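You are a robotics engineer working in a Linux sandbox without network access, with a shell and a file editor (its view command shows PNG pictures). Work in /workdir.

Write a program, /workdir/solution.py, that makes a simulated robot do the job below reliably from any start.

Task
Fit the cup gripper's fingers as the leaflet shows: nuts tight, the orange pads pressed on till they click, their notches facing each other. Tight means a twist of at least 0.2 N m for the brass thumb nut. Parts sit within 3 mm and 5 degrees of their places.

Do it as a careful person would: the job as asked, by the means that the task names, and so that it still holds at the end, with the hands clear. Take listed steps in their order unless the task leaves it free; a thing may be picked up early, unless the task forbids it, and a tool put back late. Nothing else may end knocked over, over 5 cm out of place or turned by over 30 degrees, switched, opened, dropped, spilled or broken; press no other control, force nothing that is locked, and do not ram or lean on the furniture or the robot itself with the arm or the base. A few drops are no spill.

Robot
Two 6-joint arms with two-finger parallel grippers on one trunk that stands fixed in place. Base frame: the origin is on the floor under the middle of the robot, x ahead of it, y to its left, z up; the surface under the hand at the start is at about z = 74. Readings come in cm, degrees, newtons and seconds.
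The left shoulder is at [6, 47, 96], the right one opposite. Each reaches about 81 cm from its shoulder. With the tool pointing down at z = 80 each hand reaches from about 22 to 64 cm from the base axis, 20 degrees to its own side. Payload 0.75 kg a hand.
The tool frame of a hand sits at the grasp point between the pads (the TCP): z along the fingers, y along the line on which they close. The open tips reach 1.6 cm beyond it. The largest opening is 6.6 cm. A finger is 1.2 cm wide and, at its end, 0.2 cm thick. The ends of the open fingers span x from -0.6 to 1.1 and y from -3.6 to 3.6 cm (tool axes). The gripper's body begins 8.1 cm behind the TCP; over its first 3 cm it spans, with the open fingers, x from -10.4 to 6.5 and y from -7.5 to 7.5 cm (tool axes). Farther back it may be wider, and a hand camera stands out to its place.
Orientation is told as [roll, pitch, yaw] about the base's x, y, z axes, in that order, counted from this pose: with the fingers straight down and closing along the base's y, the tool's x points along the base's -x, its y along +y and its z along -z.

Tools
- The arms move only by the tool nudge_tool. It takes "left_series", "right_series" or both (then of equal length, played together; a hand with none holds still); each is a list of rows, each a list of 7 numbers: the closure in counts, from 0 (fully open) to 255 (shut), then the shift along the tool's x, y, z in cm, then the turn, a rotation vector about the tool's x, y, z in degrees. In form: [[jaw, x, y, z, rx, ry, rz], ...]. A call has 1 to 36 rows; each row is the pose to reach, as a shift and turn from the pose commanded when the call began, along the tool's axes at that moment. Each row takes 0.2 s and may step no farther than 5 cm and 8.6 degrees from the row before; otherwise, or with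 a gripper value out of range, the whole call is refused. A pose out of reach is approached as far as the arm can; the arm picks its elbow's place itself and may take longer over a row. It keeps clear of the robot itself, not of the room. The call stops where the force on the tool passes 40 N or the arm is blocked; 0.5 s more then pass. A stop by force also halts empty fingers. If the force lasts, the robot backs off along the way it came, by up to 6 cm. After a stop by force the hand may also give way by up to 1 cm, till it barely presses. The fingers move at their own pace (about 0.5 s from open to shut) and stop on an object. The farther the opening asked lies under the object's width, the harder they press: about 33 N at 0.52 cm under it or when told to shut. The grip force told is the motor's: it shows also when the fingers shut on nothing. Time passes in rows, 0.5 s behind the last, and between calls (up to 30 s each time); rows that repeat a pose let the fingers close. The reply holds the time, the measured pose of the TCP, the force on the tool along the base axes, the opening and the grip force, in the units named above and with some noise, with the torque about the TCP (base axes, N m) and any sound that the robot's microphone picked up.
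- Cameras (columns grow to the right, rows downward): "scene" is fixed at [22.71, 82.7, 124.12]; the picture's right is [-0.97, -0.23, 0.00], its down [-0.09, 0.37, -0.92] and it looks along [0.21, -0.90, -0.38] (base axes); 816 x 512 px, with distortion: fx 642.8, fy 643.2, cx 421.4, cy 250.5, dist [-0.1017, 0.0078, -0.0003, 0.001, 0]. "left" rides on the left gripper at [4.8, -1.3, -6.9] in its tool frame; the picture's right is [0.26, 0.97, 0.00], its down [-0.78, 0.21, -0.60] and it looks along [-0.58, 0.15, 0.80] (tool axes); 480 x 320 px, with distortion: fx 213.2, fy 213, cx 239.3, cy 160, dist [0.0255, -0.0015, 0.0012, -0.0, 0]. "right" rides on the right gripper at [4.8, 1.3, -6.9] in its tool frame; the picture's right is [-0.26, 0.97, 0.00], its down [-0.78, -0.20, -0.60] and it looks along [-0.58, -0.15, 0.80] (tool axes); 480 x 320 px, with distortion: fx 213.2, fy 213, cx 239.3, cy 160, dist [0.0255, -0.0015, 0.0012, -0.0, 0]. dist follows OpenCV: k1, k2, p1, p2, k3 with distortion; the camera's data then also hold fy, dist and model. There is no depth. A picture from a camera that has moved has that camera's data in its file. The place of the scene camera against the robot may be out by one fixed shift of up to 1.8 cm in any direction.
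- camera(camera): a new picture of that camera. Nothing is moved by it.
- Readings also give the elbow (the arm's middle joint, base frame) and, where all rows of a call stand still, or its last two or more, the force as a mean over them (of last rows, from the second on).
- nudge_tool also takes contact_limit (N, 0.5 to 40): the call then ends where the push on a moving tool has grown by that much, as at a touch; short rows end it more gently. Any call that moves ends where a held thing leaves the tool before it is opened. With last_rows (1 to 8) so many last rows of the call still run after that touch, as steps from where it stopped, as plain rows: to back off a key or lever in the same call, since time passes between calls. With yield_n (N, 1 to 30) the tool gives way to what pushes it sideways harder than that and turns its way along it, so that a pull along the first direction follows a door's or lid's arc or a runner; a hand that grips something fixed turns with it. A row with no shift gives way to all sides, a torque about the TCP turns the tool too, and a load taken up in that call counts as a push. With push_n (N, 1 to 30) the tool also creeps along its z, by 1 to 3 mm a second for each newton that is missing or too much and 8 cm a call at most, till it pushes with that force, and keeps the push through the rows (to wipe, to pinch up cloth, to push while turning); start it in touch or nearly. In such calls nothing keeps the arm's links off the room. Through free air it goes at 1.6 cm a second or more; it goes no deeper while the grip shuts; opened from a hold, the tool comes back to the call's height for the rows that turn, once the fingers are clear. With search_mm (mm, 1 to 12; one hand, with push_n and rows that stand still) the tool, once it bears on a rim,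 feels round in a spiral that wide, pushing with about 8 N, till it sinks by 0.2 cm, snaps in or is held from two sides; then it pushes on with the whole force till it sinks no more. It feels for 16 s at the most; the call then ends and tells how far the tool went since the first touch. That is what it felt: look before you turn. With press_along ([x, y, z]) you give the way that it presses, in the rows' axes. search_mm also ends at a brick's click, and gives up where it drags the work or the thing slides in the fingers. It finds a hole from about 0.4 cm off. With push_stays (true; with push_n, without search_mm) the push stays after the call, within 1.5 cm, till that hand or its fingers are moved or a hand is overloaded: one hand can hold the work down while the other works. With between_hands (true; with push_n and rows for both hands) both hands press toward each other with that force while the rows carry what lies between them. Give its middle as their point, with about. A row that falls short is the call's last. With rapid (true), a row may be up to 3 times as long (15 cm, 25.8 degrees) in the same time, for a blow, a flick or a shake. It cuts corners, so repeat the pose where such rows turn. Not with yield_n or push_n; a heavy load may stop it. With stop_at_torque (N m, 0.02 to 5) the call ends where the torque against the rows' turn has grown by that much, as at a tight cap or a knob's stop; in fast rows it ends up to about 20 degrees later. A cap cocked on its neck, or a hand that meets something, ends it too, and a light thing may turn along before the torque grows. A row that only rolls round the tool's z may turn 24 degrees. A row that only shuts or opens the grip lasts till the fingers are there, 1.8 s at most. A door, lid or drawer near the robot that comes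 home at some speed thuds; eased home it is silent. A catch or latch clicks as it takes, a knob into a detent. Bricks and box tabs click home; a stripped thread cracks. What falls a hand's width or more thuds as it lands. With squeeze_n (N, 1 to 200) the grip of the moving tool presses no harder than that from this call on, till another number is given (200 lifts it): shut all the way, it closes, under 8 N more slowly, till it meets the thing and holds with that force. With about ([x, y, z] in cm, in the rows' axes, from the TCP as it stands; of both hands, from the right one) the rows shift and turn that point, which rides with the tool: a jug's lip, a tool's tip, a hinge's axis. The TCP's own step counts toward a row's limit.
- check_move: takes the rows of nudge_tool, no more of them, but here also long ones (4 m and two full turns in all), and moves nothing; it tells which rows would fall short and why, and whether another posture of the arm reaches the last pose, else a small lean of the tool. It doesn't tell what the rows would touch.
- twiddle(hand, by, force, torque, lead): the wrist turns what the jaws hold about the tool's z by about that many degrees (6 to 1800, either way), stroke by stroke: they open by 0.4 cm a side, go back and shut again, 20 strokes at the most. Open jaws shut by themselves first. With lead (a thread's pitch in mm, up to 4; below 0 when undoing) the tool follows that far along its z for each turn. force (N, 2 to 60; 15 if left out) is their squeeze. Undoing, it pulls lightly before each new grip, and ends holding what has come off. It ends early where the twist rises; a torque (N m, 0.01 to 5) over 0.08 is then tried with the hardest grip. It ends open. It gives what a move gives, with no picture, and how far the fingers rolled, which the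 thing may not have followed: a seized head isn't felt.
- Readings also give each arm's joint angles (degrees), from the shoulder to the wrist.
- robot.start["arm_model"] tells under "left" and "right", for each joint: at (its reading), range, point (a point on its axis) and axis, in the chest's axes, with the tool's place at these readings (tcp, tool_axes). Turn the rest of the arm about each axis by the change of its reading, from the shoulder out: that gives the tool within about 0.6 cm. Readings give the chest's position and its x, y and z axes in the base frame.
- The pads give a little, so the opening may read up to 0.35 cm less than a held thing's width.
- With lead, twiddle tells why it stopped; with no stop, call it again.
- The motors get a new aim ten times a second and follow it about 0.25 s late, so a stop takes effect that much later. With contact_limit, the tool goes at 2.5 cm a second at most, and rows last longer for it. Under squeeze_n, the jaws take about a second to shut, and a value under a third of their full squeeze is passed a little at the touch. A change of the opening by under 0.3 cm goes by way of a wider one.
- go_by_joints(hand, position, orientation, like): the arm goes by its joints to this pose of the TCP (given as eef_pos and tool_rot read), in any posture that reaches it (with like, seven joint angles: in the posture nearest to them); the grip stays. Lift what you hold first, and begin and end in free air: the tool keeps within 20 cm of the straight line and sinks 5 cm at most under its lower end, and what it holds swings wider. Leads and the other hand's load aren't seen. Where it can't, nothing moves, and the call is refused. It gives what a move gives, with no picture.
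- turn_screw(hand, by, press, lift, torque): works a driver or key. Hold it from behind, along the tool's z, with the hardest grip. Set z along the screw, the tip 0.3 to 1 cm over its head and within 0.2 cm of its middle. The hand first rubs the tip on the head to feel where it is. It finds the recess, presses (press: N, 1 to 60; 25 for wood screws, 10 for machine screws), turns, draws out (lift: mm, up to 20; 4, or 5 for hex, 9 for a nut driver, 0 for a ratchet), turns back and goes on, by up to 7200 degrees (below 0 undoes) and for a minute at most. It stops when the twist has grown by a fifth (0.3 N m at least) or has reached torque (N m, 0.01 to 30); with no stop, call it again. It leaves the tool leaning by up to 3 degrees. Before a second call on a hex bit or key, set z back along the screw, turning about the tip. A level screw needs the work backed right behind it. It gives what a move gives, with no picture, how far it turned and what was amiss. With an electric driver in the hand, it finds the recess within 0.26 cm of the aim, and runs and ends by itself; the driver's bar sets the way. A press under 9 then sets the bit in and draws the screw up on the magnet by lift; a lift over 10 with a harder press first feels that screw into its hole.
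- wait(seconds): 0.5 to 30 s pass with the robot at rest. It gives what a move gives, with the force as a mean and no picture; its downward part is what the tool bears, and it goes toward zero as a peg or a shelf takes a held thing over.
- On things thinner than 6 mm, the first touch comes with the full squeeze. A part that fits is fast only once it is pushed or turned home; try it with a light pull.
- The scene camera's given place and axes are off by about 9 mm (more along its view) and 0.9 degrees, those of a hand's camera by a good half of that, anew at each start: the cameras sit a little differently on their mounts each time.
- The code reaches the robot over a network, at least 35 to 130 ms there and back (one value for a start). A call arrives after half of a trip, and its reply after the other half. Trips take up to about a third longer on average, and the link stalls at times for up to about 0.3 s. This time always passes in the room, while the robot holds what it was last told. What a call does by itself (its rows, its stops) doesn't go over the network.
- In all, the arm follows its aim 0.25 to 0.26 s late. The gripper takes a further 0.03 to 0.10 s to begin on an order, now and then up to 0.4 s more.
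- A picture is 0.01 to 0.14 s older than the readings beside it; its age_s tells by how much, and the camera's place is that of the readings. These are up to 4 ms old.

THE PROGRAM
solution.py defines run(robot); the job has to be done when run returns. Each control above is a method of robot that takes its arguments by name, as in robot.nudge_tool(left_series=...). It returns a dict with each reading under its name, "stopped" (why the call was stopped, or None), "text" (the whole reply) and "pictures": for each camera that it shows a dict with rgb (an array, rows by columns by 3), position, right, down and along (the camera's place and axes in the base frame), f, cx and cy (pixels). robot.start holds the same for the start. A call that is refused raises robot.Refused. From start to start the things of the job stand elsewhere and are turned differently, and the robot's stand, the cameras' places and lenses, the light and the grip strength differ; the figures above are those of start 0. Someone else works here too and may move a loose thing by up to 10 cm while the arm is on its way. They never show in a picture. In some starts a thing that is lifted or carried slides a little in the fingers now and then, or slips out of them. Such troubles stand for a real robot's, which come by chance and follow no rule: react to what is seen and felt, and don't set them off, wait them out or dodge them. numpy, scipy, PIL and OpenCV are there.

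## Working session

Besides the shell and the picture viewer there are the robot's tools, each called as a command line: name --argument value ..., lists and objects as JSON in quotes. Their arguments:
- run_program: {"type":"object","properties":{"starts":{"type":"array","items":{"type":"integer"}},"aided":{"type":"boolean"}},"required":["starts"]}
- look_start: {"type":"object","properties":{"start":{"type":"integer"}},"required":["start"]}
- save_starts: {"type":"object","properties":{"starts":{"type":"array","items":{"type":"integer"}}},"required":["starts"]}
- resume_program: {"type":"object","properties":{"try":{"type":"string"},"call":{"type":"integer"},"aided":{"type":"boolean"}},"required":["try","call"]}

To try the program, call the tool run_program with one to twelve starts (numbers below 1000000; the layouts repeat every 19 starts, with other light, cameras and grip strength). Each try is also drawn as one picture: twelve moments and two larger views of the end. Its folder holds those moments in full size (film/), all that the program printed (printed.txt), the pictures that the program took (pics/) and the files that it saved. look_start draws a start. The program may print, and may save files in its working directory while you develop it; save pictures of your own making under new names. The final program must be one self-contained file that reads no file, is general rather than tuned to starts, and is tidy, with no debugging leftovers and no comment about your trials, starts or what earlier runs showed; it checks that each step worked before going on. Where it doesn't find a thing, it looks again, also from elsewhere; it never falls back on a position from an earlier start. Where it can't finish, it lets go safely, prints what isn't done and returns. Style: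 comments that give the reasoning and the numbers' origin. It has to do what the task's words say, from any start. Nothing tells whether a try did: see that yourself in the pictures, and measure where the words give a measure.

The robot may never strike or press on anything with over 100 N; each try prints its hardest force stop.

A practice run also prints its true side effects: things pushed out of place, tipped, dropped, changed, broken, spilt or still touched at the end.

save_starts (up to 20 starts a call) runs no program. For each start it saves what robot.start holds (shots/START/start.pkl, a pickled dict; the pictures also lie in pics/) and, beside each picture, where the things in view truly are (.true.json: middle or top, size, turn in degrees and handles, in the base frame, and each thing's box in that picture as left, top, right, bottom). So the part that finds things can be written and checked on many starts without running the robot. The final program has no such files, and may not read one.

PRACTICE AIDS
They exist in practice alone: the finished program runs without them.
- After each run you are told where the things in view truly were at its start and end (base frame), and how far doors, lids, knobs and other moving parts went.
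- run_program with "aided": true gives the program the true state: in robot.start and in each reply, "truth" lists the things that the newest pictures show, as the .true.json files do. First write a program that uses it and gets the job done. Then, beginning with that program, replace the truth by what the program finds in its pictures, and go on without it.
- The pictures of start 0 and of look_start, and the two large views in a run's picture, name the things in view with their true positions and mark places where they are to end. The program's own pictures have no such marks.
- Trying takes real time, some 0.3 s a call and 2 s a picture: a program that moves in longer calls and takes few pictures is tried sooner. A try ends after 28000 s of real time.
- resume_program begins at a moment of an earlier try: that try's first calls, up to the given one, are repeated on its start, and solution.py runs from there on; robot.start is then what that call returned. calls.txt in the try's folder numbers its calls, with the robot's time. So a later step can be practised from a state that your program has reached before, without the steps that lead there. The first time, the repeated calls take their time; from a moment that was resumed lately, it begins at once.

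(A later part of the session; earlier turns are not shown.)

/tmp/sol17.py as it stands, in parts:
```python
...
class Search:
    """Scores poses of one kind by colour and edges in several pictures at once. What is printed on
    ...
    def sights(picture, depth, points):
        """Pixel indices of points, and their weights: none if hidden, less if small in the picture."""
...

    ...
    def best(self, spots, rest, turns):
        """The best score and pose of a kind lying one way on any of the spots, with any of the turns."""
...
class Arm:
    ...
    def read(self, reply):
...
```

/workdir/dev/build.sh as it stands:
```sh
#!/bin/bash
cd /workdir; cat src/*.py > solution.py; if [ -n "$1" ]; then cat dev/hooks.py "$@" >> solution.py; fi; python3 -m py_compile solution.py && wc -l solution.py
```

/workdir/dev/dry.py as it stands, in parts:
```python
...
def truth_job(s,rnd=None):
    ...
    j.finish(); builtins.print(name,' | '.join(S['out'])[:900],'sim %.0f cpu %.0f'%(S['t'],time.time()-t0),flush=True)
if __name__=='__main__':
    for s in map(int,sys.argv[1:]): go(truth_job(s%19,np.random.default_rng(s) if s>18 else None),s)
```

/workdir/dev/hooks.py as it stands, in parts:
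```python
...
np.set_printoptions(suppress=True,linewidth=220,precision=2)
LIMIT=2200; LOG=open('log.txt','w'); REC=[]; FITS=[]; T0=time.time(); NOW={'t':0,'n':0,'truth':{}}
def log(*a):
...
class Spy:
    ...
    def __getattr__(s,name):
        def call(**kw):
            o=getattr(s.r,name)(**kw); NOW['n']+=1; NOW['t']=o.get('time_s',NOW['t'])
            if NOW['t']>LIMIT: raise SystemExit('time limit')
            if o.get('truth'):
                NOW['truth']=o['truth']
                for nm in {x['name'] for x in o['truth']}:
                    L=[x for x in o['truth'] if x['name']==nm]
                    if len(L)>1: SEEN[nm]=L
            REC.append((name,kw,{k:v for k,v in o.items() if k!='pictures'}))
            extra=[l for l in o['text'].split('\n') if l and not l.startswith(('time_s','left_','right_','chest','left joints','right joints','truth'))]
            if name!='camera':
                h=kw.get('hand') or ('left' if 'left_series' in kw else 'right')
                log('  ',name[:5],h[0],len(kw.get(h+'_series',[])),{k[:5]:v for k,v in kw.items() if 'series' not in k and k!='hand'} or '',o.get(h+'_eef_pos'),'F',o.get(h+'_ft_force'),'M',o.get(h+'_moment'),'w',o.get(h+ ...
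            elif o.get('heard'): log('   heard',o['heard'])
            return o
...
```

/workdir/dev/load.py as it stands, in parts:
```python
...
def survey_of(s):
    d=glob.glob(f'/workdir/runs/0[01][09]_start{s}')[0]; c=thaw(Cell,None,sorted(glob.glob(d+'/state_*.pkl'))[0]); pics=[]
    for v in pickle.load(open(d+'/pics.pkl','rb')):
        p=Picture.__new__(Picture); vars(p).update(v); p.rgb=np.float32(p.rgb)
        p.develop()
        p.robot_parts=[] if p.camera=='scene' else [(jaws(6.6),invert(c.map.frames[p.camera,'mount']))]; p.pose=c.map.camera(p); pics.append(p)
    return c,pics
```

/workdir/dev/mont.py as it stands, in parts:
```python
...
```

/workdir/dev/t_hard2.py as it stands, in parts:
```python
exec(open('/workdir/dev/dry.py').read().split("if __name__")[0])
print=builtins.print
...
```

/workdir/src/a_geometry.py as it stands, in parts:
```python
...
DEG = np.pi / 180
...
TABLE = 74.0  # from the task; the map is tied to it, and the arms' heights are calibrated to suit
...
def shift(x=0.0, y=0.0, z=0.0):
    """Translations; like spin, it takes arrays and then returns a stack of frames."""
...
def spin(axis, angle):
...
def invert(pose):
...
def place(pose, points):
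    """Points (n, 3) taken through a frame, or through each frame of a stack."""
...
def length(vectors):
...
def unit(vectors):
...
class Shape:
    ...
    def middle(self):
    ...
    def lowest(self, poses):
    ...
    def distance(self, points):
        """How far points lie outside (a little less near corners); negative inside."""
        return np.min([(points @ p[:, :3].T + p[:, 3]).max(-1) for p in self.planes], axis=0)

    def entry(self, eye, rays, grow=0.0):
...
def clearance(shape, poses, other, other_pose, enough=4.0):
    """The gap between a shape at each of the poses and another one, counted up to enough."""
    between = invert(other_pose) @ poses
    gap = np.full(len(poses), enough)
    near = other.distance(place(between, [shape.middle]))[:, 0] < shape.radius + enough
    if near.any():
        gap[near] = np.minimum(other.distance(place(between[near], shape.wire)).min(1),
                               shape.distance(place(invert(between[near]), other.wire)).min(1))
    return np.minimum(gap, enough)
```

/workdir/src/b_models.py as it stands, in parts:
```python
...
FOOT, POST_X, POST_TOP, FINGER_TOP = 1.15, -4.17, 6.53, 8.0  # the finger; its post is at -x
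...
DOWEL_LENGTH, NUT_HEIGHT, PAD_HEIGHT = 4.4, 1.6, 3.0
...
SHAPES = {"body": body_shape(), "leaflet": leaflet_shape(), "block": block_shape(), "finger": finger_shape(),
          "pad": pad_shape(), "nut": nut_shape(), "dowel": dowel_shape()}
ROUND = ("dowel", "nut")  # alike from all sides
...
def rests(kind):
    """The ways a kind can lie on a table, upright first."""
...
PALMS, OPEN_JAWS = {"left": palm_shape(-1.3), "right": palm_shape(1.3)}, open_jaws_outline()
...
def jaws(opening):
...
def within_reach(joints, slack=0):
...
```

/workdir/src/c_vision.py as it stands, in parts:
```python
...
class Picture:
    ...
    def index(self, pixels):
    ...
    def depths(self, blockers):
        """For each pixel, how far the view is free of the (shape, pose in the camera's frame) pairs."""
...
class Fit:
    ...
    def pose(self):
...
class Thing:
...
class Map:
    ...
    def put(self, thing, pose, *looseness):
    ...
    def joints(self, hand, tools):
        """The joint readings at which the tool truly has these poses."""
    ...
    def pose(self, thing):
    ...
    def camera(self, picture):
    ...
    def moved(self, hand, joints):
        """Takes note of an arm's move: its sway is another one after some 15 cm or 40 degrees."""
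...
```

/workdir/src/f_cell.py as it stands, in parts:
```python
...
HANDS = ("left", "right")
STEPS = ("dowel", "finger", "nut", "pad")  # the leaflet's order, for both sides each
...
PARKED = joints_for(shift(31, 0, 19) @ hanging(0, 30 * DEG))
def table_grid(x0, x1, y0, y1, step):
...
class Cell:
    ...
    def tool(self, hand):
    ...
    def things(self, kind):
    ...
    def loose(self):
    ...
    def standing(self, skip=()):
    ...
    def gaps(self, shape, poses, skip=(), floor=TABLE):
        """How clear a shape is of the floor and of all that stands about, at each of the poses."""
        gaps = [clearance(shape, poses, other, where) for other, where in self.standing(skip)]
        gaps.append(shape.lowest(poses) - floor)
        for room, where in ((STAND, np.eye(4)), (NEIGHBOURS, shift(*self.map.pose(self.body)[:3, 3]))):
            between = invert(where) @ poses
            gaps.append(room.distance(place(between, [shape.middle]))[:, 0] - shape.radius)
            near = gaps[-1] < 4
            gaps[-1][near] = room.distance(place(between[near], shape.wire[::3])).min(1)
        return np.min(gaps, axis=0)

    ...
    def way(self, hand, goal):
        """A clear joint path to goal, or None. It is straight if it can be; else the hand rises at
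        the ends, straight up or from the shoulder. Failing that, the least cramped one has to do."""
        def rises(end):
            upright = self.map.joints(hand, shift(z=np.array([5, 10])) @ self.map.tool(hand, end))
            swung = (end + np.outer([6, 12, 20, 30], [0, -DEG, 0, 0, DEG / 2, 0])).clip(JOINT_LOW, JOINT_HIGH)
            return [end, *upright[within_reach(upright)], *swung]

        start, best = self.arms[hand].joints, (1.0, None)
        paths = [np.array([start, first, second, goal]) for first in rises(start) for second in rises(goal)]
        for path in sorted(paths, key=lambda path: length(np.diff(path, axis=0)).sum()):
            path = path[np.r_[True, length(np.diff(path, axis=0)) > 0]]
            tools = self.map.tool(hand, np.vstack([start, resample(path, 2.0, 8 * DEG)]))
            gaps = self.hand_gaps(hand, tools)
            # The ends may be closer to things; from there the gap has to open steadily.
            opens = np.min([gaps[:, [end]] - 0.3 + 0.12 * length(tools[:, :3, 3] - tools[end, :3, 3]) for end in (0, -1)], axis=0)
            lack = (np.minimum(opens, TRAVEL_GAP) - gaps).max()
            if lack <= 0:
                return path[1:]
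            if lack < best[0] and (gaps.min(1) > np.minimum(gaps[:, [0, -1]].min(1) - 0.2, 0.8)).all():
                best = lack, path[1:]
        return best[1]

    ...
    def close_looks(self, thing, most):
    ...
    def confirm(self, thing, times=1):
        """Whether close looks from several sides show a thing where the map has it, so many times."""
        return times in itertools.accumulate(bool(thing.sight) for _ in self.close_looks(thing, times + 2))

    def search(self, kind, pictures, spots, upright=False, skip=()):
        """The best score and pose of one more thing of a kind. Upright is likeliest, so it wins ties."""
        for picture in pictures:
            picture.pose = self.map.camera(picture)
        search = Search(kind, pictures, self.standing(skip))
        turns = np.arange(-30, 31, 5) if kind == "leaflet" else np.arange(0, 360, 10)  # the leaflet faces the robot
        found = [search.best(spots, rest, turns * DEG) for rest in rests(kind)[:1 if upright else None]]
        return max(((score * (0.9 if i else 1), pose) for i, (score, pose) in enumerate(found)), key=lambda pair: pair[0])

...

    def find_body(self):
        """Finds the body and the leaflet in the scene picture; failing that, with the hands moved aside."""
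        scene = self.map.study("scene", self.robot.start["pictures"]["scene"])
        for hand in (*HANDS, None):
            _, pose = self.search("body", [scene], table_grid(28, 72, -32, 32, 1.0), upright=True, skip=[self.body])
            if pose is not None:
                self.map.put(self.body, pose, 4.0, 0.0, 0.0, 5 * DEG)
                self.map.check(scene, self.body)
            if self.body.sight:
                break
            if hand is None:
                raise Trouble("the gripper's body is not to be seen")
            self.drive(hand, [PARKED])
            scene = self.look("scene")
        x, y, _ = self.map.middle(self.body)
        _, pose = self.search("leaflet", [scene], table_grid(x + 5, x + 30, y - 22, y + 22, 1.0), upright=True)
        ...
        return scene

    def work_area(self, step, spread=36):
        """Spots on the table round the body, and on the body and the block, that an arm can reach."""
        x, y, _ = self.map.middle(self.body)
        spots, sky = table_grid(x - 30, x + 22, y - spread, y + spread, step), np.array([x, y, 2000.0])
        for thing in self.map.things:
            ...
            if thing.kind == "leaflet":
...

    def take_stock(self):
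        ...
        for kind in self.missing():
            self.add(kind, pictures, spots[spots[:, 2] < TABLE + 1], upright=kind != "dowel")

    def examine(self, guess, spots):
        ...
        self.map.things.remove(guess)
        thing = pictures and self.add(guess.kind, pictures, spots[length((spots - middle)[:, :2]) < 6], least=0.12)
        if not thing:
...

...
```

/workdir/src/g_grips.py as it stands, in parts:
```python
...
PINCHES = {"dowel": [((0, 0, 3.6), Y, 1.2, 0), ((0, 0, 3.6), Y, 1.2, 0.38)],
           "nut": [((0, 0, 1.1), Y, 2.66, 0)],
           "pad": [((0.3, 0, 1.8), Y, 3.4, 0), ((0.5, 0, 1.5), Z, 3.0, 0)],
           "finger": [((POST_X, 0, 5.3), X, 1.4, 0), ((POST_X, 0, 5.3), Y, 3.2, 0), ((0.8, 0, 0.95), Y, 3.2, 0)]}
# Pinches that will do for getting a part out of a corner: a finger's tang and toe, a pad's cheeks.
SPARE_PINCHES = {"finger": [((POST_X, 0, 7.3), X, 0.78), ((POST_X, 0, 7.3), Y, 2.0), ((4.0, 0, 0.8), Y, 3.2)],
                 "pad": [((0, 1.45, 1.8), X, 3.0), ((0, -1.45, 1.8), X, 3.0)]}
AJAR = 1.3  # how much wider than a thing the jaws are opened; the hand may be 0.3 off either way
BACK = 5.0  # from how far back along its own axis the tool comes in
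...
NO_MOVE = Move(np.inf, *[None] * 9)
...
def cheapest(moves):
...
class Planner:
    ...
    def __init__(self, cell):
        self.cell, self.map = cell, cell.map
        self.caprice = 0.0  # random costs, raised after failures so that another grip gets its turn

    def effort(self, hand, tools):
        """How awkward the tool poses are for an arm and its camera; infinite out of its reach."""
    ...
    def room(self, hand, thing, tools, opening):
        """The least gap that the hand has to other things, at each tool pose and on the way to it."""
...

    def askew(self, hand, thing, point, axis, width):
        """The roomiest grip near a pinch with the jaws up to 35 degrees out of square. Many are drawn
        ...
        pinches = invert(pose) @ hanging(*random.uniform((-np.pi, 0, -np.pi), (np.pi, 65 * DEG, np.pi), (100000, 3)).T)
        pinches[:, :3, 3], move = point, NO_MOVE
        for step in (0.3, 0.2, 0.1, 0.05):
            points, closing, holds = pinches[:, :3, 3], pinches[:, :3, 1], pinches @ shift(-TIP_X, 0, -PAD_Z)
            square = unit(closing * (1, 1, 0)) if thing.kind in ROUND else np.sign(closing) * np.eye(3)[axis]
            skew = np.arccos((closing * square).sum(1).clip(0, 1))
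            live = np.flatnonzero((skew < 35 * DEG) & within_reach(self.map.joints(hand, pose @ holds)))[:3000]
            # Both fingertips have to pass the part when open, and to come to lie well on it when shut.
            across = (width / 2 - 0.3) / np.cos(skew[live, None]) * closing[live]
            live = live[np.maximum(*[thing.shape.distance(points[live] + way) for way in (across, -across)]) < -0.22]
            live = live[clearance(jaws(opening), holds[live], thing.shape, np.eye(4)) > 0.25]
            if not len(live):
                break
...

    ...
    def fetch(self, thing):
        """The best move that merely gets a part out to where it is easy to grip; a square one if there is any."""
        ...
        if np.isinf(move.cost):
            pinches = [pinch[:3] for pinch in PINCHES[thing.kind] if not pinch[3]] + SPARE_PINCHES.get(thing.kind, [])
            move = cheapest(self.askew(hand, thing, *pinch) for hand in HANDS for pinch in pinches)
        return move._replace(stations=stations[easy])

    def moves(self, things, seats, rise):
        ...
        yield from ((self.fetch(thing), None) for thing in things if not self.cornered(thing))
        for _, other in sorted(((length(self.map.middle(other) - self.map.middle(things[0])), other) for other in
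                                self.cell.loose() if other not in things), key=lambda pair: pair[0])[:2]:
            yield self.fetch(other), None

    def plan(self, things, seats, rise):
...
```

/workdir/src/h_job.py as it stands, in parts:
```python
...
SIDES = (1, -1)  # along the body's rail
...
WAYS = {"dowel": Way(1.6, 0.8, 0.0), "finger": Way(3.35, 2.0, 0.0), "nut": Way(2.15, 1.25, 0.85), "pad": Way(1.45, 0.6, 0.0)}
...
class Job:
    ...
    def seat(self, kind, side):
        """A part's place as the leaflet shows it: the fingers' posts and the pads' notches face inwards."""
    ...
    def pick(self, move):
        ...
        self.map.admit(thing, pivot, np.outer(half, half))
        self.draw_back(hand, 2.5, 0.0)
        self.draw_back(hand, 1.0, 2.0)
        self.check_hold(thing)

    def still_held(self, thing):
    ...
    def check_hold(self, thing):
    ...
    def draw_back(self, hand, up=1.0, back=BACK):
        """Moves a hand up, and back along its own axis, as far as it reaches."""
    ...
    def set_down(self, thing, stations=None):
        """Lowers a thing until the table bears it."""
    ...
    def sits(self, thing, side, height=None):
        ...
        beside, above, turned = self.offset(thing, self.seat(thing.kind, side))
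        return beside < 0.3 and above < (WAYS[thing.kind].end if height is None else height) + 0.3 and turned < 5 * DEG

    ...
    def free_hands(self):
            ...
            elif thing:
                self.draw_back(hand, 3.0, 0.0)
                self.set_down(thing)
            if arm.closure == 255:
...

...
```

```bash
cd /workdir; cp -r src dev/old/src_026; python3 - <<'EOF'
import re
p='src/a_geometry.py'; s=open(p).read()
s=s.replace('''        return np.min([(points @ p[:, :3].T + p[:, 3]).max(-1) for p in self.planes], axis=0)
''','''        columns = np.reshape(points, (-1, 3)).T
        gaps = np.min([(p[:, :3] @ columns + p[:, 3:]).max(0) for p in self.planes], axis=0)
        return gaps.reshape(np.shape(points)[:-1])

    def nearest(self, poses, points):
        """The least distance of points taken through each of the poses; a few at a time, to spare memory."""
        return np.concatenate([self.distance(place(few, points)).min(1) for few in np.array_split(poses, len(poses) // 16 + 1)])
''')
s=s.replace('''    if near.any():
        gap[near] = np.minimum(other.distance(place(between[near], shape.wire)).min(1),
                               shape.distance(place(invert(between[near]), other.wire)).min(1))
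''','''    if near.any():
        gap[near] = np.minimum(other.nearest(between[near], shape.wire), shape.nearest(invert(between[near]), other.wire))
''')
open(p,'w').write(s)
p='src/f_cell.py'; s=open(p).read()
s=s.replace('''room.distance(place(between[near], shape.wire[::3])).min(1)''','''room.nearest(between[near], shape.wire[::3])''')
open(p,'w').write(s)
p='dev/hooks.py'; s=open(p).read()
s=s.replace("if NOW['t']>LIMIT: raise SystemExit('time limit')","if NOW['t']>LIMIT or time.process_time()>CPU: raise SystemExit('time limit')").replace("LIMIT=2200;","LIMIT=2200; CPU=800;")
open(p,'w').write(s)
EOF
head -20 dev/lib.py; cat > dev/t_prof.py <<'EOF'
exec(open('/workdir/dev/dry.py').read().split("if __name__")[0])
import cProfile,pstats
j=truth_job(3); c=j.cell
print=builtins.print
print({k:(len(v.wire),sum(map(len,v.planes))) for k,v in {**SHAPES,'palm':PALMS['left'],'jaws':jaws(3)}.items()})
t=c.things('dowel')[0]; c.map.put(t,shift(61.4,-4.7,74)@spin(Z,.4)@rests('dowel')[1],.1,0,0,0)
pr=cProfile.Profile(); pr.enable(); t0=time.time(); m=j.planner.fetch(t); print(m.cost,time.time()-t0)
t0=time.time(); f=c.things('finger')[0]; c.map.put(f,shift(61.4,-14.7,74)@spin(Z,.4)@rests('finger')[1],.1,0,0,0); m=j.planner.fetch(f); print(m.cost,time.time()-t0)
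pr.disable(); pstats.Stats(pr).sort_stats('tottime').print_stats(8)
EOF
python3 dev/t_prof.py 2>&1 | cut -c1-200 | head -30
```

```text
import glob,pickle,sys,time,json,os
import numpy as np
np.set_printoptions(suppress=True,linewidth=220,precision=2)
for _f in sorted(glob.glob('/workdir/src/*.py')): exec(compile(open(_f).read(),_f,'exec'))
KIND={'steel dowel':'dowel','gripper finger':'finger','brass thumb nut':'nut','finger pad':'pad','dowel block':'block','leaflet':'leaflet'}
HALF=dict(dowel=2.2,finger=4,nut=.8,pad=1.5,block=1.1)
def truth_things(tr):
    out=[]
    for t in tr:
        k=KIND.get(t['name'])
        if k=='leaflet': out.append((k,shift(*t['centre'][:2],74)@spin(Z,(t['yaw']+90)*DEG)@shift(-9.5)))
        elif k:
            M=shift(*t['centre'])@spin(Z,(t['yaw']+90*(k=='block'))*DEG)@spin(X,np.pi/2*(t['tilt']>45))@shift(z=-HALF[k]); out.append((k,M))
            if k=='block': out.append(('body',shift(*(np.array(t['centre'])+[3.5,-21.5,-1.1]))))
    return out
def dots(im,uv,col,s):
    for u in uv: cv2.circle(im,(int(round((u[0]+.5)*s*4-2)),int(round((u[1]+.5)*s*4-2))),3,col,-1,cv2.LINE_AA,2)
def drawfits(pic,fits,s=2,title=''):
    im=cv2.resize(pic.rgb[...,::-1].clip(0,255).astype(np.uint8),None,fx=s,fy=s,interpolation=cv2.INTER_CUBIC)
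    for sh,M in pic.robot_parts:
{'body': (1080, 72), 'leaflet': (524, 6), 'block': (112, 6), 'finger': (205, 24), 'pad': (86, 14), 'nut': (96, 28), 'dowel': (120, 42), 'palm': (532, 30), 'jaws': (234, 24)}
inf 7.2325074672698975
1.058211481727972 10.718094825744629
         2811652 function calls in 17.951 seconds

   Ordered by: internal time
   List reduced from 219 to 8 due to restriction <8>

   ncalls  tottime  percall  cumtime  percall filename:lineno(function)
    48286    7.147    0.000   10.821    0.000 /workdir/src/a_geometry.py:154(distance)
   276402    2.812    0.000    2.812    0.000 {method 'reduce' of 'numpy.ufunc' objects}
    49815    1.489    0.000    1.694    0.000 /workdir/src/a_geometry.py:47(rotate)
    49815    1.134    0.000    2.828    0.000 /workdir/src/a_geometry.py:51(place)
    28699    0.610    0.000    0.961    0.000 /workdir/src/a_geometry.py:40(invert)
    15140    0.448    0.000   14.468    0.001 /workdir/src/a_geometry.py:196(clearance)
     3255    0.230    0.000    0.268    0.000 /workdir/src/a_geometry.py:32(spin)
```

```bash
cd /workdir; python3 - <<'EOF'
p='src/g_grips.py'; s=open(p).read()
a=s.index("# Pinches that will do for getting"); b=s.index("AJAR = 1.3")
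s=s[:a]+'''# Pinches that will do for getting a part out of a corner, anywhere between two points.
SPARE_PINCHES = {"dowel": [((0, 0, 0.6), (0, 0, 3.8), Y, 1.2), ((0, 0, 2.2), (0, 0, 2.2), Z, DOWEL_LENGTH)],
                 "nut": [((0, 0, 0.8), (0, 0, 1.1), Y, 2.66), ((0, 0, 0.8), (0, 0, 0.8), Z, NUT_HEIGHT)],
                 "pad": [((0.3, 0, 1.2), (0.3, 0, 1.8), Y, 3.4), ((0.5, -1, 1.5), (0.5, 1, 1.5), Z, PAD_HEIGHT),
                         ((0, 1.45, 1.2), (0, 1.45, 1.8), X, 3.0), ((0, -1.45, 1.2), (0, -1.45, 1.8), X, 3.0)],
                 "finger": [((POST_X, 0, 2.5), (POST_X, 0, 6), X, 1.4), ((POST_X, 0, 1), (POST_X, 0, 6), Y, 3.2),
                            ((POST_X, 0, 7.3), (POST_X, 0, 7.3), X, 0.78), ((POST_X, 0, 7.3), (POST_X, 0, 7.3), Y, 2.0),
                            ((-2.5, 0, 0.8), (4.2, 0, 0.8), Y, 3.2), ((-2, 0, 0.6), (4.2, 0, 0.6), Z, FOOT)]}
'''+s[b:]
s=s.replace("def askew(self, hand, thing, point, axis, width):","def askew(self, hand, thing, first, last, axis, width):")
s=s.replace("pinches[:, :3, 3], move = point, NO_MOVE","pinches[:, :3, 3], move = np.linspace(first, last, len(pinches)), NO_MOVE")
s=s.replace("square = unit(closing * (1, 1, 0)) if thing.kind in ROUND else np.sign(closing) * np.eye(3)[axis]","square = unit(closing * ((1, 1, 0) if thing.kind in ROUND and axis == Y else np.eye(3)[axis]))")
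s=s.replace("""            live = np.flatnonzero((skew < 35 * DEG) & within_reach(self.map.joints(hand, pose @ holds)))[:3000]
""","""            live = np.flatnonzero(skew < 35 * DEG)
            live = live[within_reach(self.map.joints(hand, pose @ holds[live]))]
""")
s=s.replace("""            live = live[clearance(jaws(opening), holds[live], thing.shape, np.eye(4)) > 0.25]
""","""            live = random.permutation(live[jaws(opening).lowest(pose @ holds[live]) > TABLE - 0.4])[:3000]
            live = live[clearance(jaws(opening), holds[live], thing.shape, np.eye(4)) > 0.25]
""")
s=s.replace("""            pinches = [pinch[:3] for pinch in PINCHES[thing.kind] if not pinch[3]] + SPARE_PINCHES.get(thing.kind, [])
            move = cheapest(self.askew(hand, thing, *pinch) for hand in HANDS for pinch in pinches)
""","""            move = cheapest(self.askew(hand, thing, *pinch) for hand in HANDS for pinch in SPARE_PINCHES[thing.kind])
""")
open(p,'w').write(s)
p='src/f_cell.py'; s=open(p).read()
s=s.replace('''        """A clear joint path to goal, or None. It is straight if it can be; else the hand rises at
        the ends, straight up or from the shoulder. Failing that, the least cramped one has to do."""
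        def rises(end):
            upright = self.map.joints(hand, shift(z=np.array([5, 10])) @ self.map.tool(hand, end))
''','''        """A clear joint path to goal, or None. It is straight if it can be; else the hand rises at the ends:
        straight up, back along its axis, or from the shoulder. Failing that, the least cramped one has to do."""
        def rises(end):
            up, back = np.array([(5, 0), (10, 0), (0, 8), (5, 12)]).T
            upright = self.map.joints(hand, shift(z=up) @ self.map.tool(hand, end) @ shift(z=-back))
''')
open(p,'w').write(s)
EOF
cat > dev/t_cover.py <<'EOF'
# which dropped parts near the body can be fetched?
exec(open('/workdir/dev/dry.py').read().split("if __name__")[0])
print=builtins.print
kind=sys.argv[1]; N=int(sys.argv[2]); rnd=np.random.default_rng(int(sys.argv[3]) if len(sys.argv)>3 else 0); res=collections.Counter()
for i in range(N):
    s=int(rnd.integers(19)); j=truth_job(s); c=j.cell; B=c.map.pose(c.body)[:3,3]
    for h in HANDS: c.arms[h].joints=PARKED; c.map.moved(h,PARKED)
    for k in STEPS[:STEPS.index(kind)]:
        for t,side in zip(c.things(k),SIDES): c.map.put(t,j.seat(k,side),.1,0,0,0); t.side=side
    t=c.things(kind)[0]
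    while 1:
        d=rnd.normal(0,1,2)*(8,10); R=rests(kind); f=1 if kind=='dowel' else int(rnd.integers(len(R))); yaw=rnd.uniform(0,360)
        P=shift(*(B+[*d,0]))@spin(Z,yaw*DEG)@R[f]
        if c.gaps(t.shape,P[None],[t],0)[0]<0: P=shift(z=.61)@P
        if c.gaps(t.shape,P[None],[t],0)[0]>0 and (P[2,3]-R[f][2,3]<74.1 or (abs(d)<(5.5,8)).all()): break
    c.map.put(t,P,.1,0,0,0); t0=time.time(); m=j.planner.fetch(t); r='ok'
    if np.isinf(m.cost): r='NONE'
    else:
        T=P@m.twin@m.hold; c.arms[m.hand].opening=m.opening
        if c.way(m.hand,c.map.joints(m.hand,T@shift(z=-BACK))) is None: r='NOWAY'
        elif j.planner.room(m.hand,t,(shift(z=2.5)@T)[None],m.opening)[0]<.1: r='LIFT'
    res[r]+=1
    if r!='ok': print(r,s,'body',B[:2],'d',d.round(1),'face',f,'yaw %.0f'%yaw,'%.0fs'%(time.time()-t0),flush=True)
print(kind,res)
EOF
(timeout 570 python3 dev/t_cover.py dowel 70 > /tmp/c1.txt 2>&1 & timeout 570 python3 dev/t_cover.py finger 40 > /tmp/c2.txt 2>&1; wait); cat /tmp/c1.txt /tmp/c2.txt | cut -c1-120
```

```text
NONE 16 body [55.3  3. ] d [-1.1  6.4] face 1 yaw 6 10s
NONE 14 body [55.3 -7. ] d [ 3.3 10.4] face 1 yaw 10 5s
NONE 4 body [50.3  8. ] d [ 0.8 -7.4] face 1 yaw 353 17s
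LIFT 11 body [ 50.3 -12. ] d [-1.   7.8] face 1 yaw 129 17s
NONE 7 body [55.3  3. ] d [  5.6 -11.8] face 1 yaw 19 6s
NONE 11 body [ 50.3 -12. ] d [10.6  6.3] face 1 yaw 38 7s
NONE 11 body [ 50.3 -12. ] d [0.4 6.8] face 1 yaw 159 15s
NONE 9 body [50.3 -2. ] d [ 1.5 -6.3] face 1 yaw 149 14s
LIFT 18 body [55.3  3. ] d [ 4.6 12.9] face 1 yaw 334 7s
NONE 18 body [55.3  3. ] d [ 1.3 -5.9] face 1 yaw 173 12s
NONE 4 body [50.3  8. ] d [ 3.1 -5.8] face 1 yaw 6 14s
LIFT 1 body [45.3 13. ] d [1.6 6.9] face 1 yaw 24 7s
NONE 14 body [55.3 -7. ] d [9.3 7.9] face 1 yaw 202 3s
NONE 14 body [55.3 -7. ] d [10.6 -0.1] face 1 yaw 345 2s
NONE 15 body [50.3 -2. ] d [11.2 11.5] face 1 yaw 214 3s
NONE 0 body [50.3 -2. ] d [2.7 4.2] face 1 yaw 328 8s
NONE 16 body [55.3  3. ] d [ 8.6 -2.9] face 1 yaw 99 3s
NONE 13 body [45.3 -2. ] d [-4.2 -2.4] face 1 yaw 311 17s
NONE 18 body [55.3  3. ] d [ 4.2 -4.8] face 1 yaw 70 7s
NONE 4 body [50.3  8. ] d [ 2.8 -4.7] face 1 yaw 32 14s
NONE 9 body [50.3 -2. ] d [-3.8  5.9] face 1 yaw 70 15s
NONE 1 body [45.3 13. ] d [-1.6  5.7] face 1 yaw 46 10s
NONE 1 body [45.3 13. ] d [-5.3  1.6] face 1 yaw 81 11s
NONE 7 body [55.3  3. ] d [ 0.3 -7.4] face 1 yaw 171 14s
LIFT 9 body [50.3 -2. ] d [  0.9 -10.7] face 1 yaw 171 11s
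LIFT 0 body [50.3 -2. ] d [  5.9 -11.7] face 1 yaw 44 6s
NONE 8 body [55.3  3. ] d [5.1 7.5] face 1 yaw 297 6s
NONE 11 body [ 50.3 -12. ] d [ 6.7 12. ] face 1 yaw 192 4s
NONE 13 body [45.3 -2. ] d [-1.2 -6.3] face 1 yaw 46 11s
NONE 14 body [55.3 -7. ] d [  9.8 -11.1] face 1 yaw 174 4s
NONE 11 body [ 50.3 -12. ] d [5.4 3.5] face 1 yaw 131 6s
NONE 5 body [ 55.3 -12. ] d [ 5.2 -2.3] face 1 yaw 257 8s
NONE 11 body [ 50.3 -12. ] d [11.7  2.8] face 1 yaw 55 6s
NONE 5 body [ 55.3 -12. ] d [11.8 -0.5] face 1 yaw 26 4s
NONE 16 body [55.3  3. ] d [ 1. -8.] face 1 yaw 329 14s
NONE 10 body [50.3 -7. ] d [ -5. -10.] face 1 yaw 31 9s
dowel Counter({'ok': 34, 'NONE': 31, 'LIFT': 5})
LIFT 6 body [55.3  3. ] d [  5.  -15.3] face 1 yaw 296 5s
finger Counter({'ok': 39, 'LIFT': 1})
```

```bash
cd /workdir; python3 - <<'EOF'
import glob,re
for f in sorted(glob.glob('runs/026_*/log.txt')):
    out=[]; L=open(f).read().split('\n'); last=None
    for l in L:
        m=re.search(r'^\[(\d+).*search (\w+) ([\d.]+)',l)
        if m and int(m[1])>40: out.append('%s%s'%(m[2][0],m[3][1:]))
        if '= found' in l:
            m=re.search(r'found (\w+)\s+\[([^]]*)\].*?(TRUE \[([^]]*)\] \S+ (\d+))?$',l)
            if m[3]:
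                a=[float(x) for x in m[2].split()]; b=[float(x) for x in m[4].split(',')]
                out.append('OK(%s)|'%m[5] if abs(a[2]-b[2])<.3 else 'BAD|')
            else: out.append('FALSE|')
        if '= notfound' in l: out.append('NF|')
    print(f[9:16],' '.join(out))
EOF
```

```text
start20 d.43 d.46 OK(90)| f.54 f.56 OK(0)| n.39 n.40 OK(90)| n.43 n.36 BAD| n.38 n.34 OK(90)|
start22 d.44 d.32 OK(90)| p.53 p.61 OK(0)| p.40 p.33 OK(16)| n.47 n.54 OK(0)| n.55 n.47 OK(180)|
start24 f.20 f.20 f.19 f.44 f.24 f.14 f.33 NF| f.24 f.23 f.23 f.45 f.46 OK(90)| p.60 p.60 OK(0)| n.63 n.59 OK(0)| n.61 n.50 OK(0)|
start25 d.15 d.13 d.16 d.16 FALSE|
start28 d.13 d.14 FALSE| p.59 p.37 OK(0)| p.65 p.58 OK(0)|
start32 p.55 p.56 OK(0)| n.34 n.33 OK(90)| d.16 d.17 d.15 d.21 d.14 d.16 d.19 d.10 d.16 d.18 OK(0)| f.29 f.47 OK(90)|
start35 d.15 d.14 FALSE| f.55 f.49 OK(0)| f.59 f.53 OK(0)| f.47 f.45 OK(90)| f.48 f.45 OK(90)| f.50 f.47 OK(90)|
start37 d.41 d.40 OK(90)| f.57 f.48 OK(90)| n.64 n.48 OK(0)| n.44 n.42 OK(180)| p.59 p.64 OK(0)|
```

```bash
cd /workdir; python3 - <<'EOF'
import glob,re,collections
S=collections.defaultdict(list)
for f in sorted(glob.glob('runs/02[3-6]_*/log.txt')+glob.glob('runs/019_*/log.txt')):
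    for l in open(f):
        m=re.search(r'^\[(\d+).*search (\w+) ([\d.]+)',l)
        if m and int(m[1])<40: S[m[2]].append(float(m[3]))
for k,v in S.items(): print(k,len(v),sorted(v)[:8],max(v))
EOF
grep -n "search dowel" runs/026_start32/log.txt | cut -c1-110; grep -E "= (found|notfound|forget) dowel" runs/026_start32/log.txt | cut -c1-170
```

```text
body 28 [0.22, 0.25, 0.25, 0.26, 0.26, 0.26, 0.26, 0.26] 0.36
leaflet 28 [0.35, 0.35, 0.35, 0.38, 0.39, 0.39, 0.4, 0.4] 0.45
block 27 [0.56, 0.56, 0.59, 0.6, 0.62, 0.62, 0.63, 0.63] 0.68
finger 54 [0.43, 0.44, 0.44, 0.45, 0.45, 0.45, 0.46, 0.46] 0.56
pad 54 [0.46, 0.47, 0.53, 0.54, 0.54, 0.54, 0.54, 0.54] 0.63
nut 54 [0.34, 0.38, 0.41, 0.41, 0.44, 0.45, 0.45, 0.46] 0.62
dowel 54 [0.13, 0.13, 0.14, 0.15, 0.16, 0.17, 0.17, 0.18] 0.34
40:[29 50]   search dowel 0.22 (array([54.89, 15.63, 76.2 ]), array([0., 0., 1.]))
41:[29 50]   search dowel 0.14 (array([ 18.98, -24.49,  76.2 ]), array([0., 0., 1.]))
724:[536 1344]   search dowel 0.16 (array([ 18.94, -24.82,  76.2 ]), array([0., 0., 1.]))
733:[544 1365]   search dowel 0.17 (array([ 16.34, -20.2 ,  74.59]), array([-1.,  0.,  0.]))
754:[562 1409]   search dowel 0.15 (array([ 22.35, -35.95,  74.59]), array([-1.,  0.,  0.]))
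763:[570 1426]   search dowel 0.21 (array([ 16.45, -35.91,  74.59]), array([-1.,  0.,  0.]))
777:[581 1454]   search dowel 0.14 (array([ 20.  , -11.42,  76.2 ]), array([0., 0., 1.]))
787:[590 1482]   search dowel 0.16 (array([18.82, -9.77, 76.2 ]), array([0., 0., 1.]))
829:[629 1556]   search dowel 0.19 (array([ 58.03, -33.5 ,  76.2 ]), array([0., 0., 1.]))
839:[638 1592]   search dowel 0.10 (array([ 59.33, -34.52,  74.59]), array([-1.,  0.,  0.]))
859:[655 1634]   search dowel 0.16 (array([26.79,  6.99, 76.2 ]), array([0., 0., 1.]))
870:[665 1669]   search dowel 0.18 (array([26.75,  7.04, 76.2 ]), array([0., 0., 1.]))
[46 104] = forget dowel left [45.77  4.59 89.07] [  0.1   0.1 135.3]
[514 1302] = forget dowel  [ 18.98 -24.49  76.2 ] [0. 0. 0.]
[669 1678] = found dowel  [26.67  7.06 76.14] [-0.1  0.  -0. ] TRUE [26.0, 7.0, 76.2] -50.0 0
```

```bash
cd /workdir; ls runs/026_start32/fit_0[0-2]*.jpg | wc -l; python3 dev/mont.py /tmp/m.jpg 4 0.42 $(ls runs/026_start32/fit_0[0-2]*.jpg | tail -n +2 | head -12); python3 - <<'EOF'
import pickle,numpy as np
LAY=pickle.load(open('/workdir/dev/layouts.pkl','rb'))
for s in range(19):
    B=[M for k,M in LAY[s] if k=='body'][0][:3,3]
    P=np.array([M[:3,3] for k,M in LAY[s] if k in('dowel','finger','nut','pad')])
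    print(s,B[:2].round(0),'x',P[:,0].min().round(),P[:,0].max().round(),'dy',(P[:,1].min()-B[1]).round(),(P[:,1].max()-B[1]).round(),[(M[:2,3].round().tolist(),int(M[2,2]>.9)) for k,M in LAY[s] if k=='dowel'])
EOF
```

```text
14
0 [50. -2.] x 28.0 60.0 dy -18.0 30.0 [([56.0, 24.0], 1), ([28.0, 16.0], 1)]
1 [45. 13.] x 28.0 55.0 dy -33.0 20.0 [([42.0, -2.0], 1), ([33.0, 33.0], 1)]
2 [45. -2.] x 24.0 50.0 dy -25.0 17.0 [([36.0, -6.0], 1), ([40.0, 6.0], 0)]
3 [50. -2.] x 28.0 60.0 dy -31.0 28.0 [([44.0, -15.0], 1), ([60.0, 26.0], 1)]
4 [50.  8.] x 27.0 62.0 dy -33.0 25.0 [([27.0, 33.0], 1), ([62.0, 24.0], 1)]
5 [ 55. -12.] x 42.0 61.0 dy -27.0 16.0 [([42.0, 1.0], 1), ([42.0, 4.0], 1)]
6 [55.  3.] x 37.0 62.0 dy -31.0 29.0 [([41.0, 20.0], 1), ([62.0, 31.0], 1)]
7 [55.  3.] x 33.0 65.0 dy -22.0 15.0 [([51.0, 15.0], 1), ([40.0, 2.0], 1)]
8 [55.  3.] x 36.0 66.0 dy -31.0 21.0 [([42.0, -7.0], 1), ([66.0, 24.0], 1)]
9 [50. -2.] x 30.0 62.0 dy -30.0 29.0 [([38.0, -11.0], 1), ([37.0, 27.0], 1)]
10 [50. -7.] x 28.0 56.0 dy -17.0 30.0 [([46.0, 7.0], 1), ([38.0, 18.0], 1)]
11 [ 50. -12.] x 28.0 59.0 dy -17.0 33.0 [([59.0, -7.0], 1), ([28.0, 16.0], 1)]
12 [45.  3.] x 26.0 46.0 dy -29.0 14.0 [([35.0, 4.0], 0), ([36.0, 9.0], 1)]
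13 [45. -2.] x 24.0 54.0 dy -31.0 27.0 [([54.0, 15.0], 1), ([26.0, 7.0], 1)]
14 [55. -7.] x 34.0 52.0 dy -28.0 27.0 [([52.0, 20.0], 1), ([34.0, -4.0], 1)]
15 [50. -2.] x 28.0 52.0 dy -24.0 29.0 [([31.0, 24.0], 1), ([45.0, -5.0], 1)]
16 [55.  3.] x 32.0 56.0 dy -23.0 28.0 [([40.0, 24.0], 1), ([41.0, 31.0], 1)]
17 [45. -7.] x 26.0 59.0 dy -19.0 35.0 [([39.0, 6.0], 1), ([44.0, 28.0], 1)]
18 [55.  3.] x 32.0 64.0 dy -23.0 27.0 [([36.0, 12.0], 1), ([46.0, -4.0], 1)]
```

View /tmp/m.jpg

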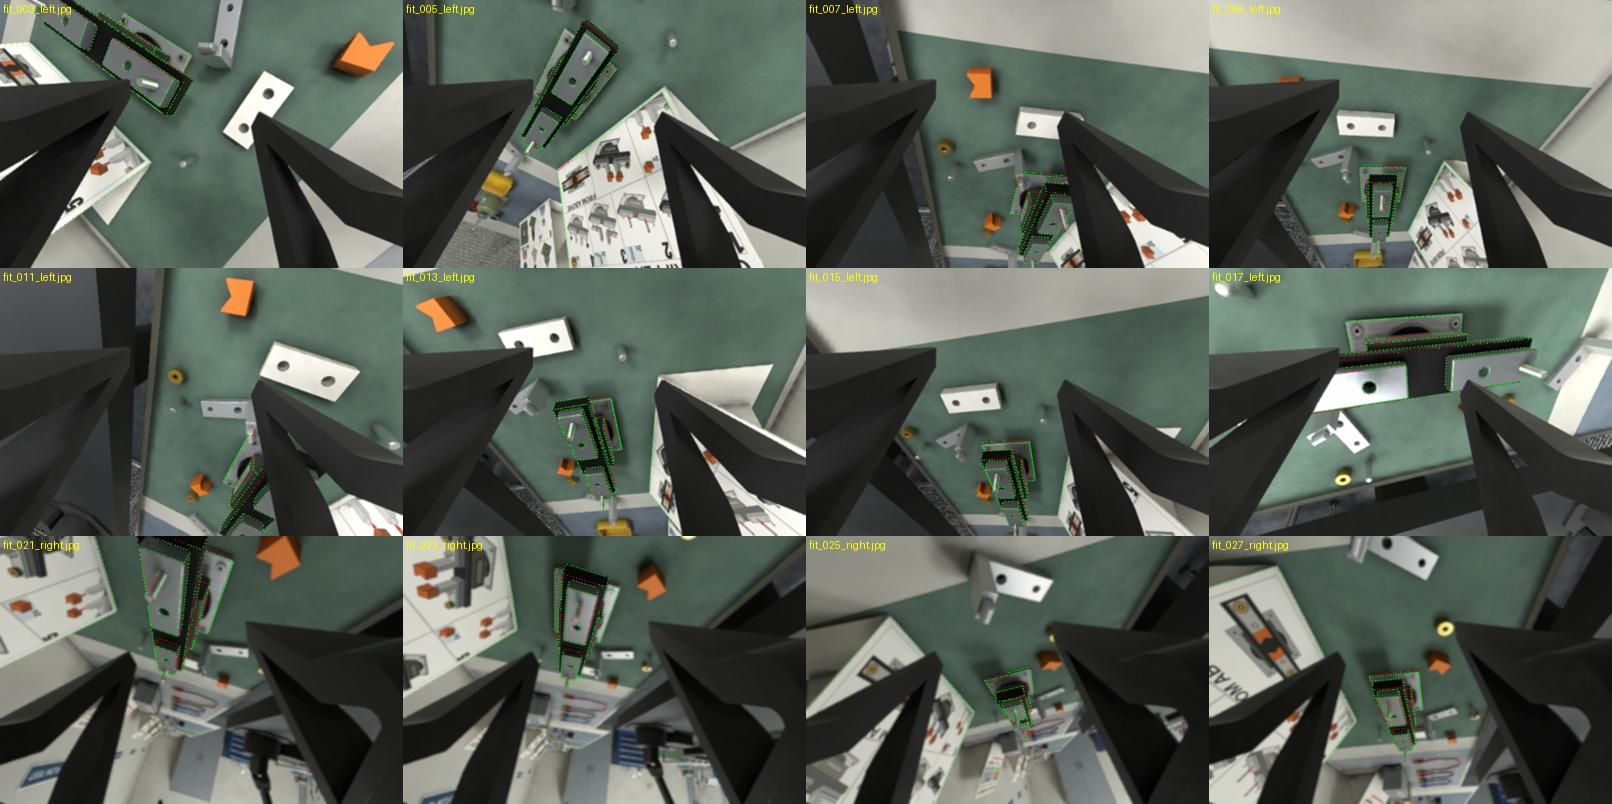

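```bash
cd /workdir; cat > dev/t_edge.py <<'EOF'
exec(open('/workdir/dev/load.py').read())
for s in range(10):
    c,pics=survey_of(s); B=c.map.pose(c.body)[:3,3]
    xs=np.arange(-34,30,.5); ys=np.arange(-60,60,.5); G=np.stack(np.meshgrid(xs,ys,indexing='ij'),-1).reshape(-1,2); P=np.c_[G+B[:2],np.full(len(G),74.)]
    tot=0;w=0
    for p in pics:
        d=p.depths(p.robot_parts+[(sh,invert(p.pose)@M) for sh,M in c.standing()]); at,seen=Search.sights(p,d,place(invert(p.pose),P))
        mat=(abs(p.warm-p.mat)<.06)&(p.rgb.max(2)>45); tot=tot+mat[at]*seen; w=w+seen
    f=(tot/(w+1e-3)).reshape(len(xs),len(ys)); W=w.reshape(f.shape)
    fx=(f*W)[:,(abs(ys)<25)].sum(1)/(W[:,(abs(ys)<25)].sum(1)+1e-3); m=(xs>-20)&(xs<5); fy=(f*W)[m].sum(0)/(W[m].sum(0)+1e-3)
    print(s,B[:2].round(1),'x',xs[fx>.5][[0,-1]],'y',ys[fy>.5][[0,-1]])
EOF
python3 dev/t_edge.py 2>&1 | tail -12
```

```text
0 [50.4 -2. ] x [-25.   29.5] y [-31.5  31.5]
Traceback (most recent call last):
  File "/workdir/dev/t_edge.py", line 3, in <module>
    c,pics=survey_of(s); B=c.map.pose(c.body)[:3,3]
           ~~~~~~~~~^^^
  File "<string>", line 12, in survey_of
  File "<string>", line 2, in thaw
_pickle.UnpicklingError: A load persistent id instruction was encountered, but no persistent_load function was specified.
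```

```bash
cd /workdir; ls runs/*/pics.pkl | tr '\n' ' '; sed -i "s#glob.glob(f'/workdir/runs/0\[01\]\[09\]_start{s}')\[0\]#os.path.dirname(sorted(glob.glob(f'/workdir/runs/*_start{s}/pics.pkl'))[-1])#" dev/load.py; python3 dev/t_edge.py 2>&1 | tail -12
```

```text
runs/008_start0/pics.pkl runs/008_start2/pics.pkl runs/008_start7/pics.pkl runs/009_start0/pics.pkl runs/009_start1/pics.pkl runs/009_start2/pics.pkl runs/009_start3/pics.pkl runs/009_start4/pics.pkl runs/009_start5/pics.pkl runs/009_start6/pics.pkl runs/009_start7/pics.pkl runs/009_start8/pics.pkl runs/009_start9/pics.pkl runs/010_start10/pics.pkl runs/010_start11/pics.pkl runs/010_start12/pics.pkl runs/010_start13/pics.pkl runs/010_start14/pics.pkl runs/010_start15/pics.pkl runs/010_start16/pics.pkl runs/010_start17/pics.pkl runs/010_start18/pics.pkl 0 [50.4 -2. ] x [-25.   29.5] y [-31.5  31.5]
1 [46.3 13.2] x [-25.   29.5] y [-31.   31.5]
2 [45.4 -1.9] x [-25.   29.5] y [-31.5  31.5]
3 [50.5 -1.8] x [-25.   29.5] y [-31.   31.5]
4 [50.6  8.4] x [-25.   29.5] y [-31.   31.5]
5 [ 55.9 -11.6] x [-25.   28.5] y [-31.5  31.5]
6 [55.   2.9] x [-25.   29.5] y [-31.  32.]
7 [55.3  3.3] x [-25.   29.5] y [-31.5  31.5]
8 [54.1 -4.5] x [-24.   29.5] y [-23.5  39. ]
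9 [64. 15.] x [-34.  -22.5] y [-5.5  0.5]
```

```bash
cd /workdir; python3 - <<'EOF'
p='src/f_cell.py'; s=open(p).read()
def rep(a,b):
    global s
    assert s.count(a)==1,(s.count(a),a); s=s.replace(a,b)
rep('''        """Whether close looks from several sides show a thing where the map has it, so many times."""
        return times in itertools.accumulate(bool(thing.sight) for _ in self.close_looks(thing, times + 2))
''','''        """Whether close looks from several sides show a thing in its place, so many times more often than not."""
        votes = ({True: 1, None: 0, False: -1}[thing.sight] for _ in self.close_looks(thing, times + 2))
        return times in itertools.accumulate(votes)
''')
a=s.index("    def search(self, kind"); b=s.index("    def find_body")
s=s[:a]+'''    def search(self, kind, pictures, spots, upright=False, least=0.0, skip=()):
        """The best score and pose of one more thing of a kind. Right finds score 0.3 or more, but
        an upright dowel only 0.45 times as much. Upright is likeliest, so it wins ties."""
        for picture in pictures:
            picture.pose = self.map.camera(picture)
        search = Search(kind, pictures, self.standing(skip))
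        turns = np.arange(-30, 31, 5) if kind == "leaflet" else np.arange(0, 360, 10)  # the leaflet faces the robot
        found = [search.best(spots, rest, turns * DEG) for rest in rests(kind)[:1 if upright else None]]
        found = [(score * (0.9 if tipped else 1), pose) for tipped, (score, pose) in enumerate(found)
                 if score > least * (0.45 if kind == "dowel" and not tipped else 1)]
        return max(found, key=lambda pair: pair[0], default=(0.0, None))

    def add(self, kind, pictures, spots, upright=False, least=0.2):
        """Enters the best find on the map, and returns it."""
        _, pose = self.search(kind, pictures, spots, upright, least)
        if pose is None:
            return None
        thing = Thing(kind)
        self.map.put(thing, pose, 0.3, 0.05, 0.5 * DEG, 4 * DEG)
        return thing

'''+s[b:]
rep('''        """Spots on the table round the body, and on the body and the block, that an arm can reach."""''',
    '''        """Spots on the table round the body, and on the body and the block, that an arm can reach.
        The table's rim, 25 cm before the body, looks like steel and is left out."""''')
rep("table_grid(x - 30, x + 22,","table_grid(x - 24.5, x + 22,")
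rep('''            self.add(kind, pictures, spots[spots[:, 2] < TABLE + 1], upright=kind != "dowel")
''','''            thing = self.add(kind, pictures, spots[spots[:, 2] < TABLE + 1], upright=kind != "dowel")
            if thing and kind == "dowel" and not self.confirm(thing):  # they are faint from afar
                self.map.things.remove(thing)
''')
rep("spots[length((spots - middle)[:, :2]) < 6], least=0.12)","spots[length((spots - middle)[:, :2]) < 6])")
open(p,'w').write(s)

p='src/g_grips.py'; s=open(p).read()
rep('''        for _, other in sorted(((length(self.map.middle(other) - self.map.middle(things[0])), other) for other in
                                self.cell.loose() if other not in things), key=lambda pair: pair[0])[:2]:
            yield self.fetch(other), None
''','''        for thing, other in itertools.product(things, self.cell.loose()):
            gap = clearance(thing.shape, self.map.pose(thing)[None], other.shape, self.map.pose(other), 6.0)[0]
            if other not in things and self.cleared[other] < 2 and gap < 6:
                self.cleared[other] += 1
                yield self.fetch(other), None
''')
rep('''so that another grip gets its turn
''','''so that another grip gets its turn
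        self.cleared = collections.Counter()  # how often a part was to be taken out of another's way
''')
open(p,'w').write(s)

p='src/h_job.py'; s=open(p).read()
rep('''        self.draw_back(hand, 2.5, 0.0)
        self.draw_back(hand, 1.0, 2.0)
        self.check_hold(thing)
''','''        self.lift(thing)
        self.check_hold(thing)

    def lift(self, thing):
        """Raises what is held straight up, as a hole or a stud needs; under the body there is no room for that."""
        hand = thing.holder
        under = self.planner.room(hand, thing, shift(z=[2.5]) @ self.cell.tool(hand), self.arms[hand].opening)[0] < 0.1
        for up, back in ((0.3, 0.0), (0.0, BACK)) if under else ((2.5, 0.0), (1.0, 2.0)):
            self.draw_back(hand, up, back)
''')
rep('''                self.draw_back(hand, 3.0, 0.0)
                self.set_down(thing)''','''                self.lift(thing)
                self.set_down(thing)''')
rep('''        return beside < 0.3 and above < (WAYS[thing.kind].end if height is None else height) + 0.3 and turned < 5 * DEG''',
    '''        return beside < 0.3 and -0.4 < above < (WAYS[thing.kind].end if height is None else height) + 0.3 and turned < 5 * DEG''')
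open(p,'w').write(s)
EOF
grep -h "= inserted\|= inspect\|= tightened" runs/02[3-6]_*/log.txt | sed -E 's/.*= (\w+) (True |False )?(\w+).*\[ *([^] ]+) +([^] ]+) +([^] ]+) *\]$/\1 \3 \5/' | grep -v "\[" | sort -k2,2 -k3,3g | awk '{if($2!=p||c<3){print; c=($2!=p)?1:c+1} p=$2}'; grep -h "= tightened" runs/02[3-6]_*/log.txt | awk '{print $NF}' | sort -g | sed -n '1p;2p;$p'
```

```text
inserted dowel -0.01
inserted dowel -0.
inserted dowel -0.
inserted finger -0.
inserted finger 0.
inserted finger 0.
inserted nut 0.84
inserted nut 0.84
inserted nut 0.85
inserted pad -0.01
inserted pad 0.
inserted pad 0.01
0.036106496830370816
0.038600872719442236
0.13782511273534226
```

```bash
cd /workdir; (timeout 560 python3 dev/dry.py 0 1 2 3 4 5 6 7 8 9 > /tmp/d1.txt 2>&1 & timeout 560 python3 dev/dry.py 10 11 12 13 14 15 16 17 18 > /tmp/d2.txt 2>&1; wait); cat /tmp/d1.txt /tmp/d2.txt | awk '{n=gsub(/\|/,"|"); printf "%s moves %d %s %s\n",$1,n+1,($0 ~ /!!|Error/)?$0:"",$(NF-2) " " $NF}' | tr '\n' ';' | cut -c1-1500; dev/build.sh dev/none.py
```

```text
0 moves 12  619 28;1 moves 12  702 25;2 moves 10  499 20;3 moves 10  563 16;4 moves 12  718 26;5 moves 11  774 15;6 moves 10  704 11;7 moves 14  855 43;8 moves 12  799 14;9 moves 10  566 19;10 moves 11  671 19;11 moves 11  708 20;12 moves 11  548 37;13 moves 10  508 18;14 moves 10  710 12;15 moves 11  605 16;16 moves 12  759 17;17 moves 10  567 17;18 moves 11  774 16;
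2114 solution.py
```

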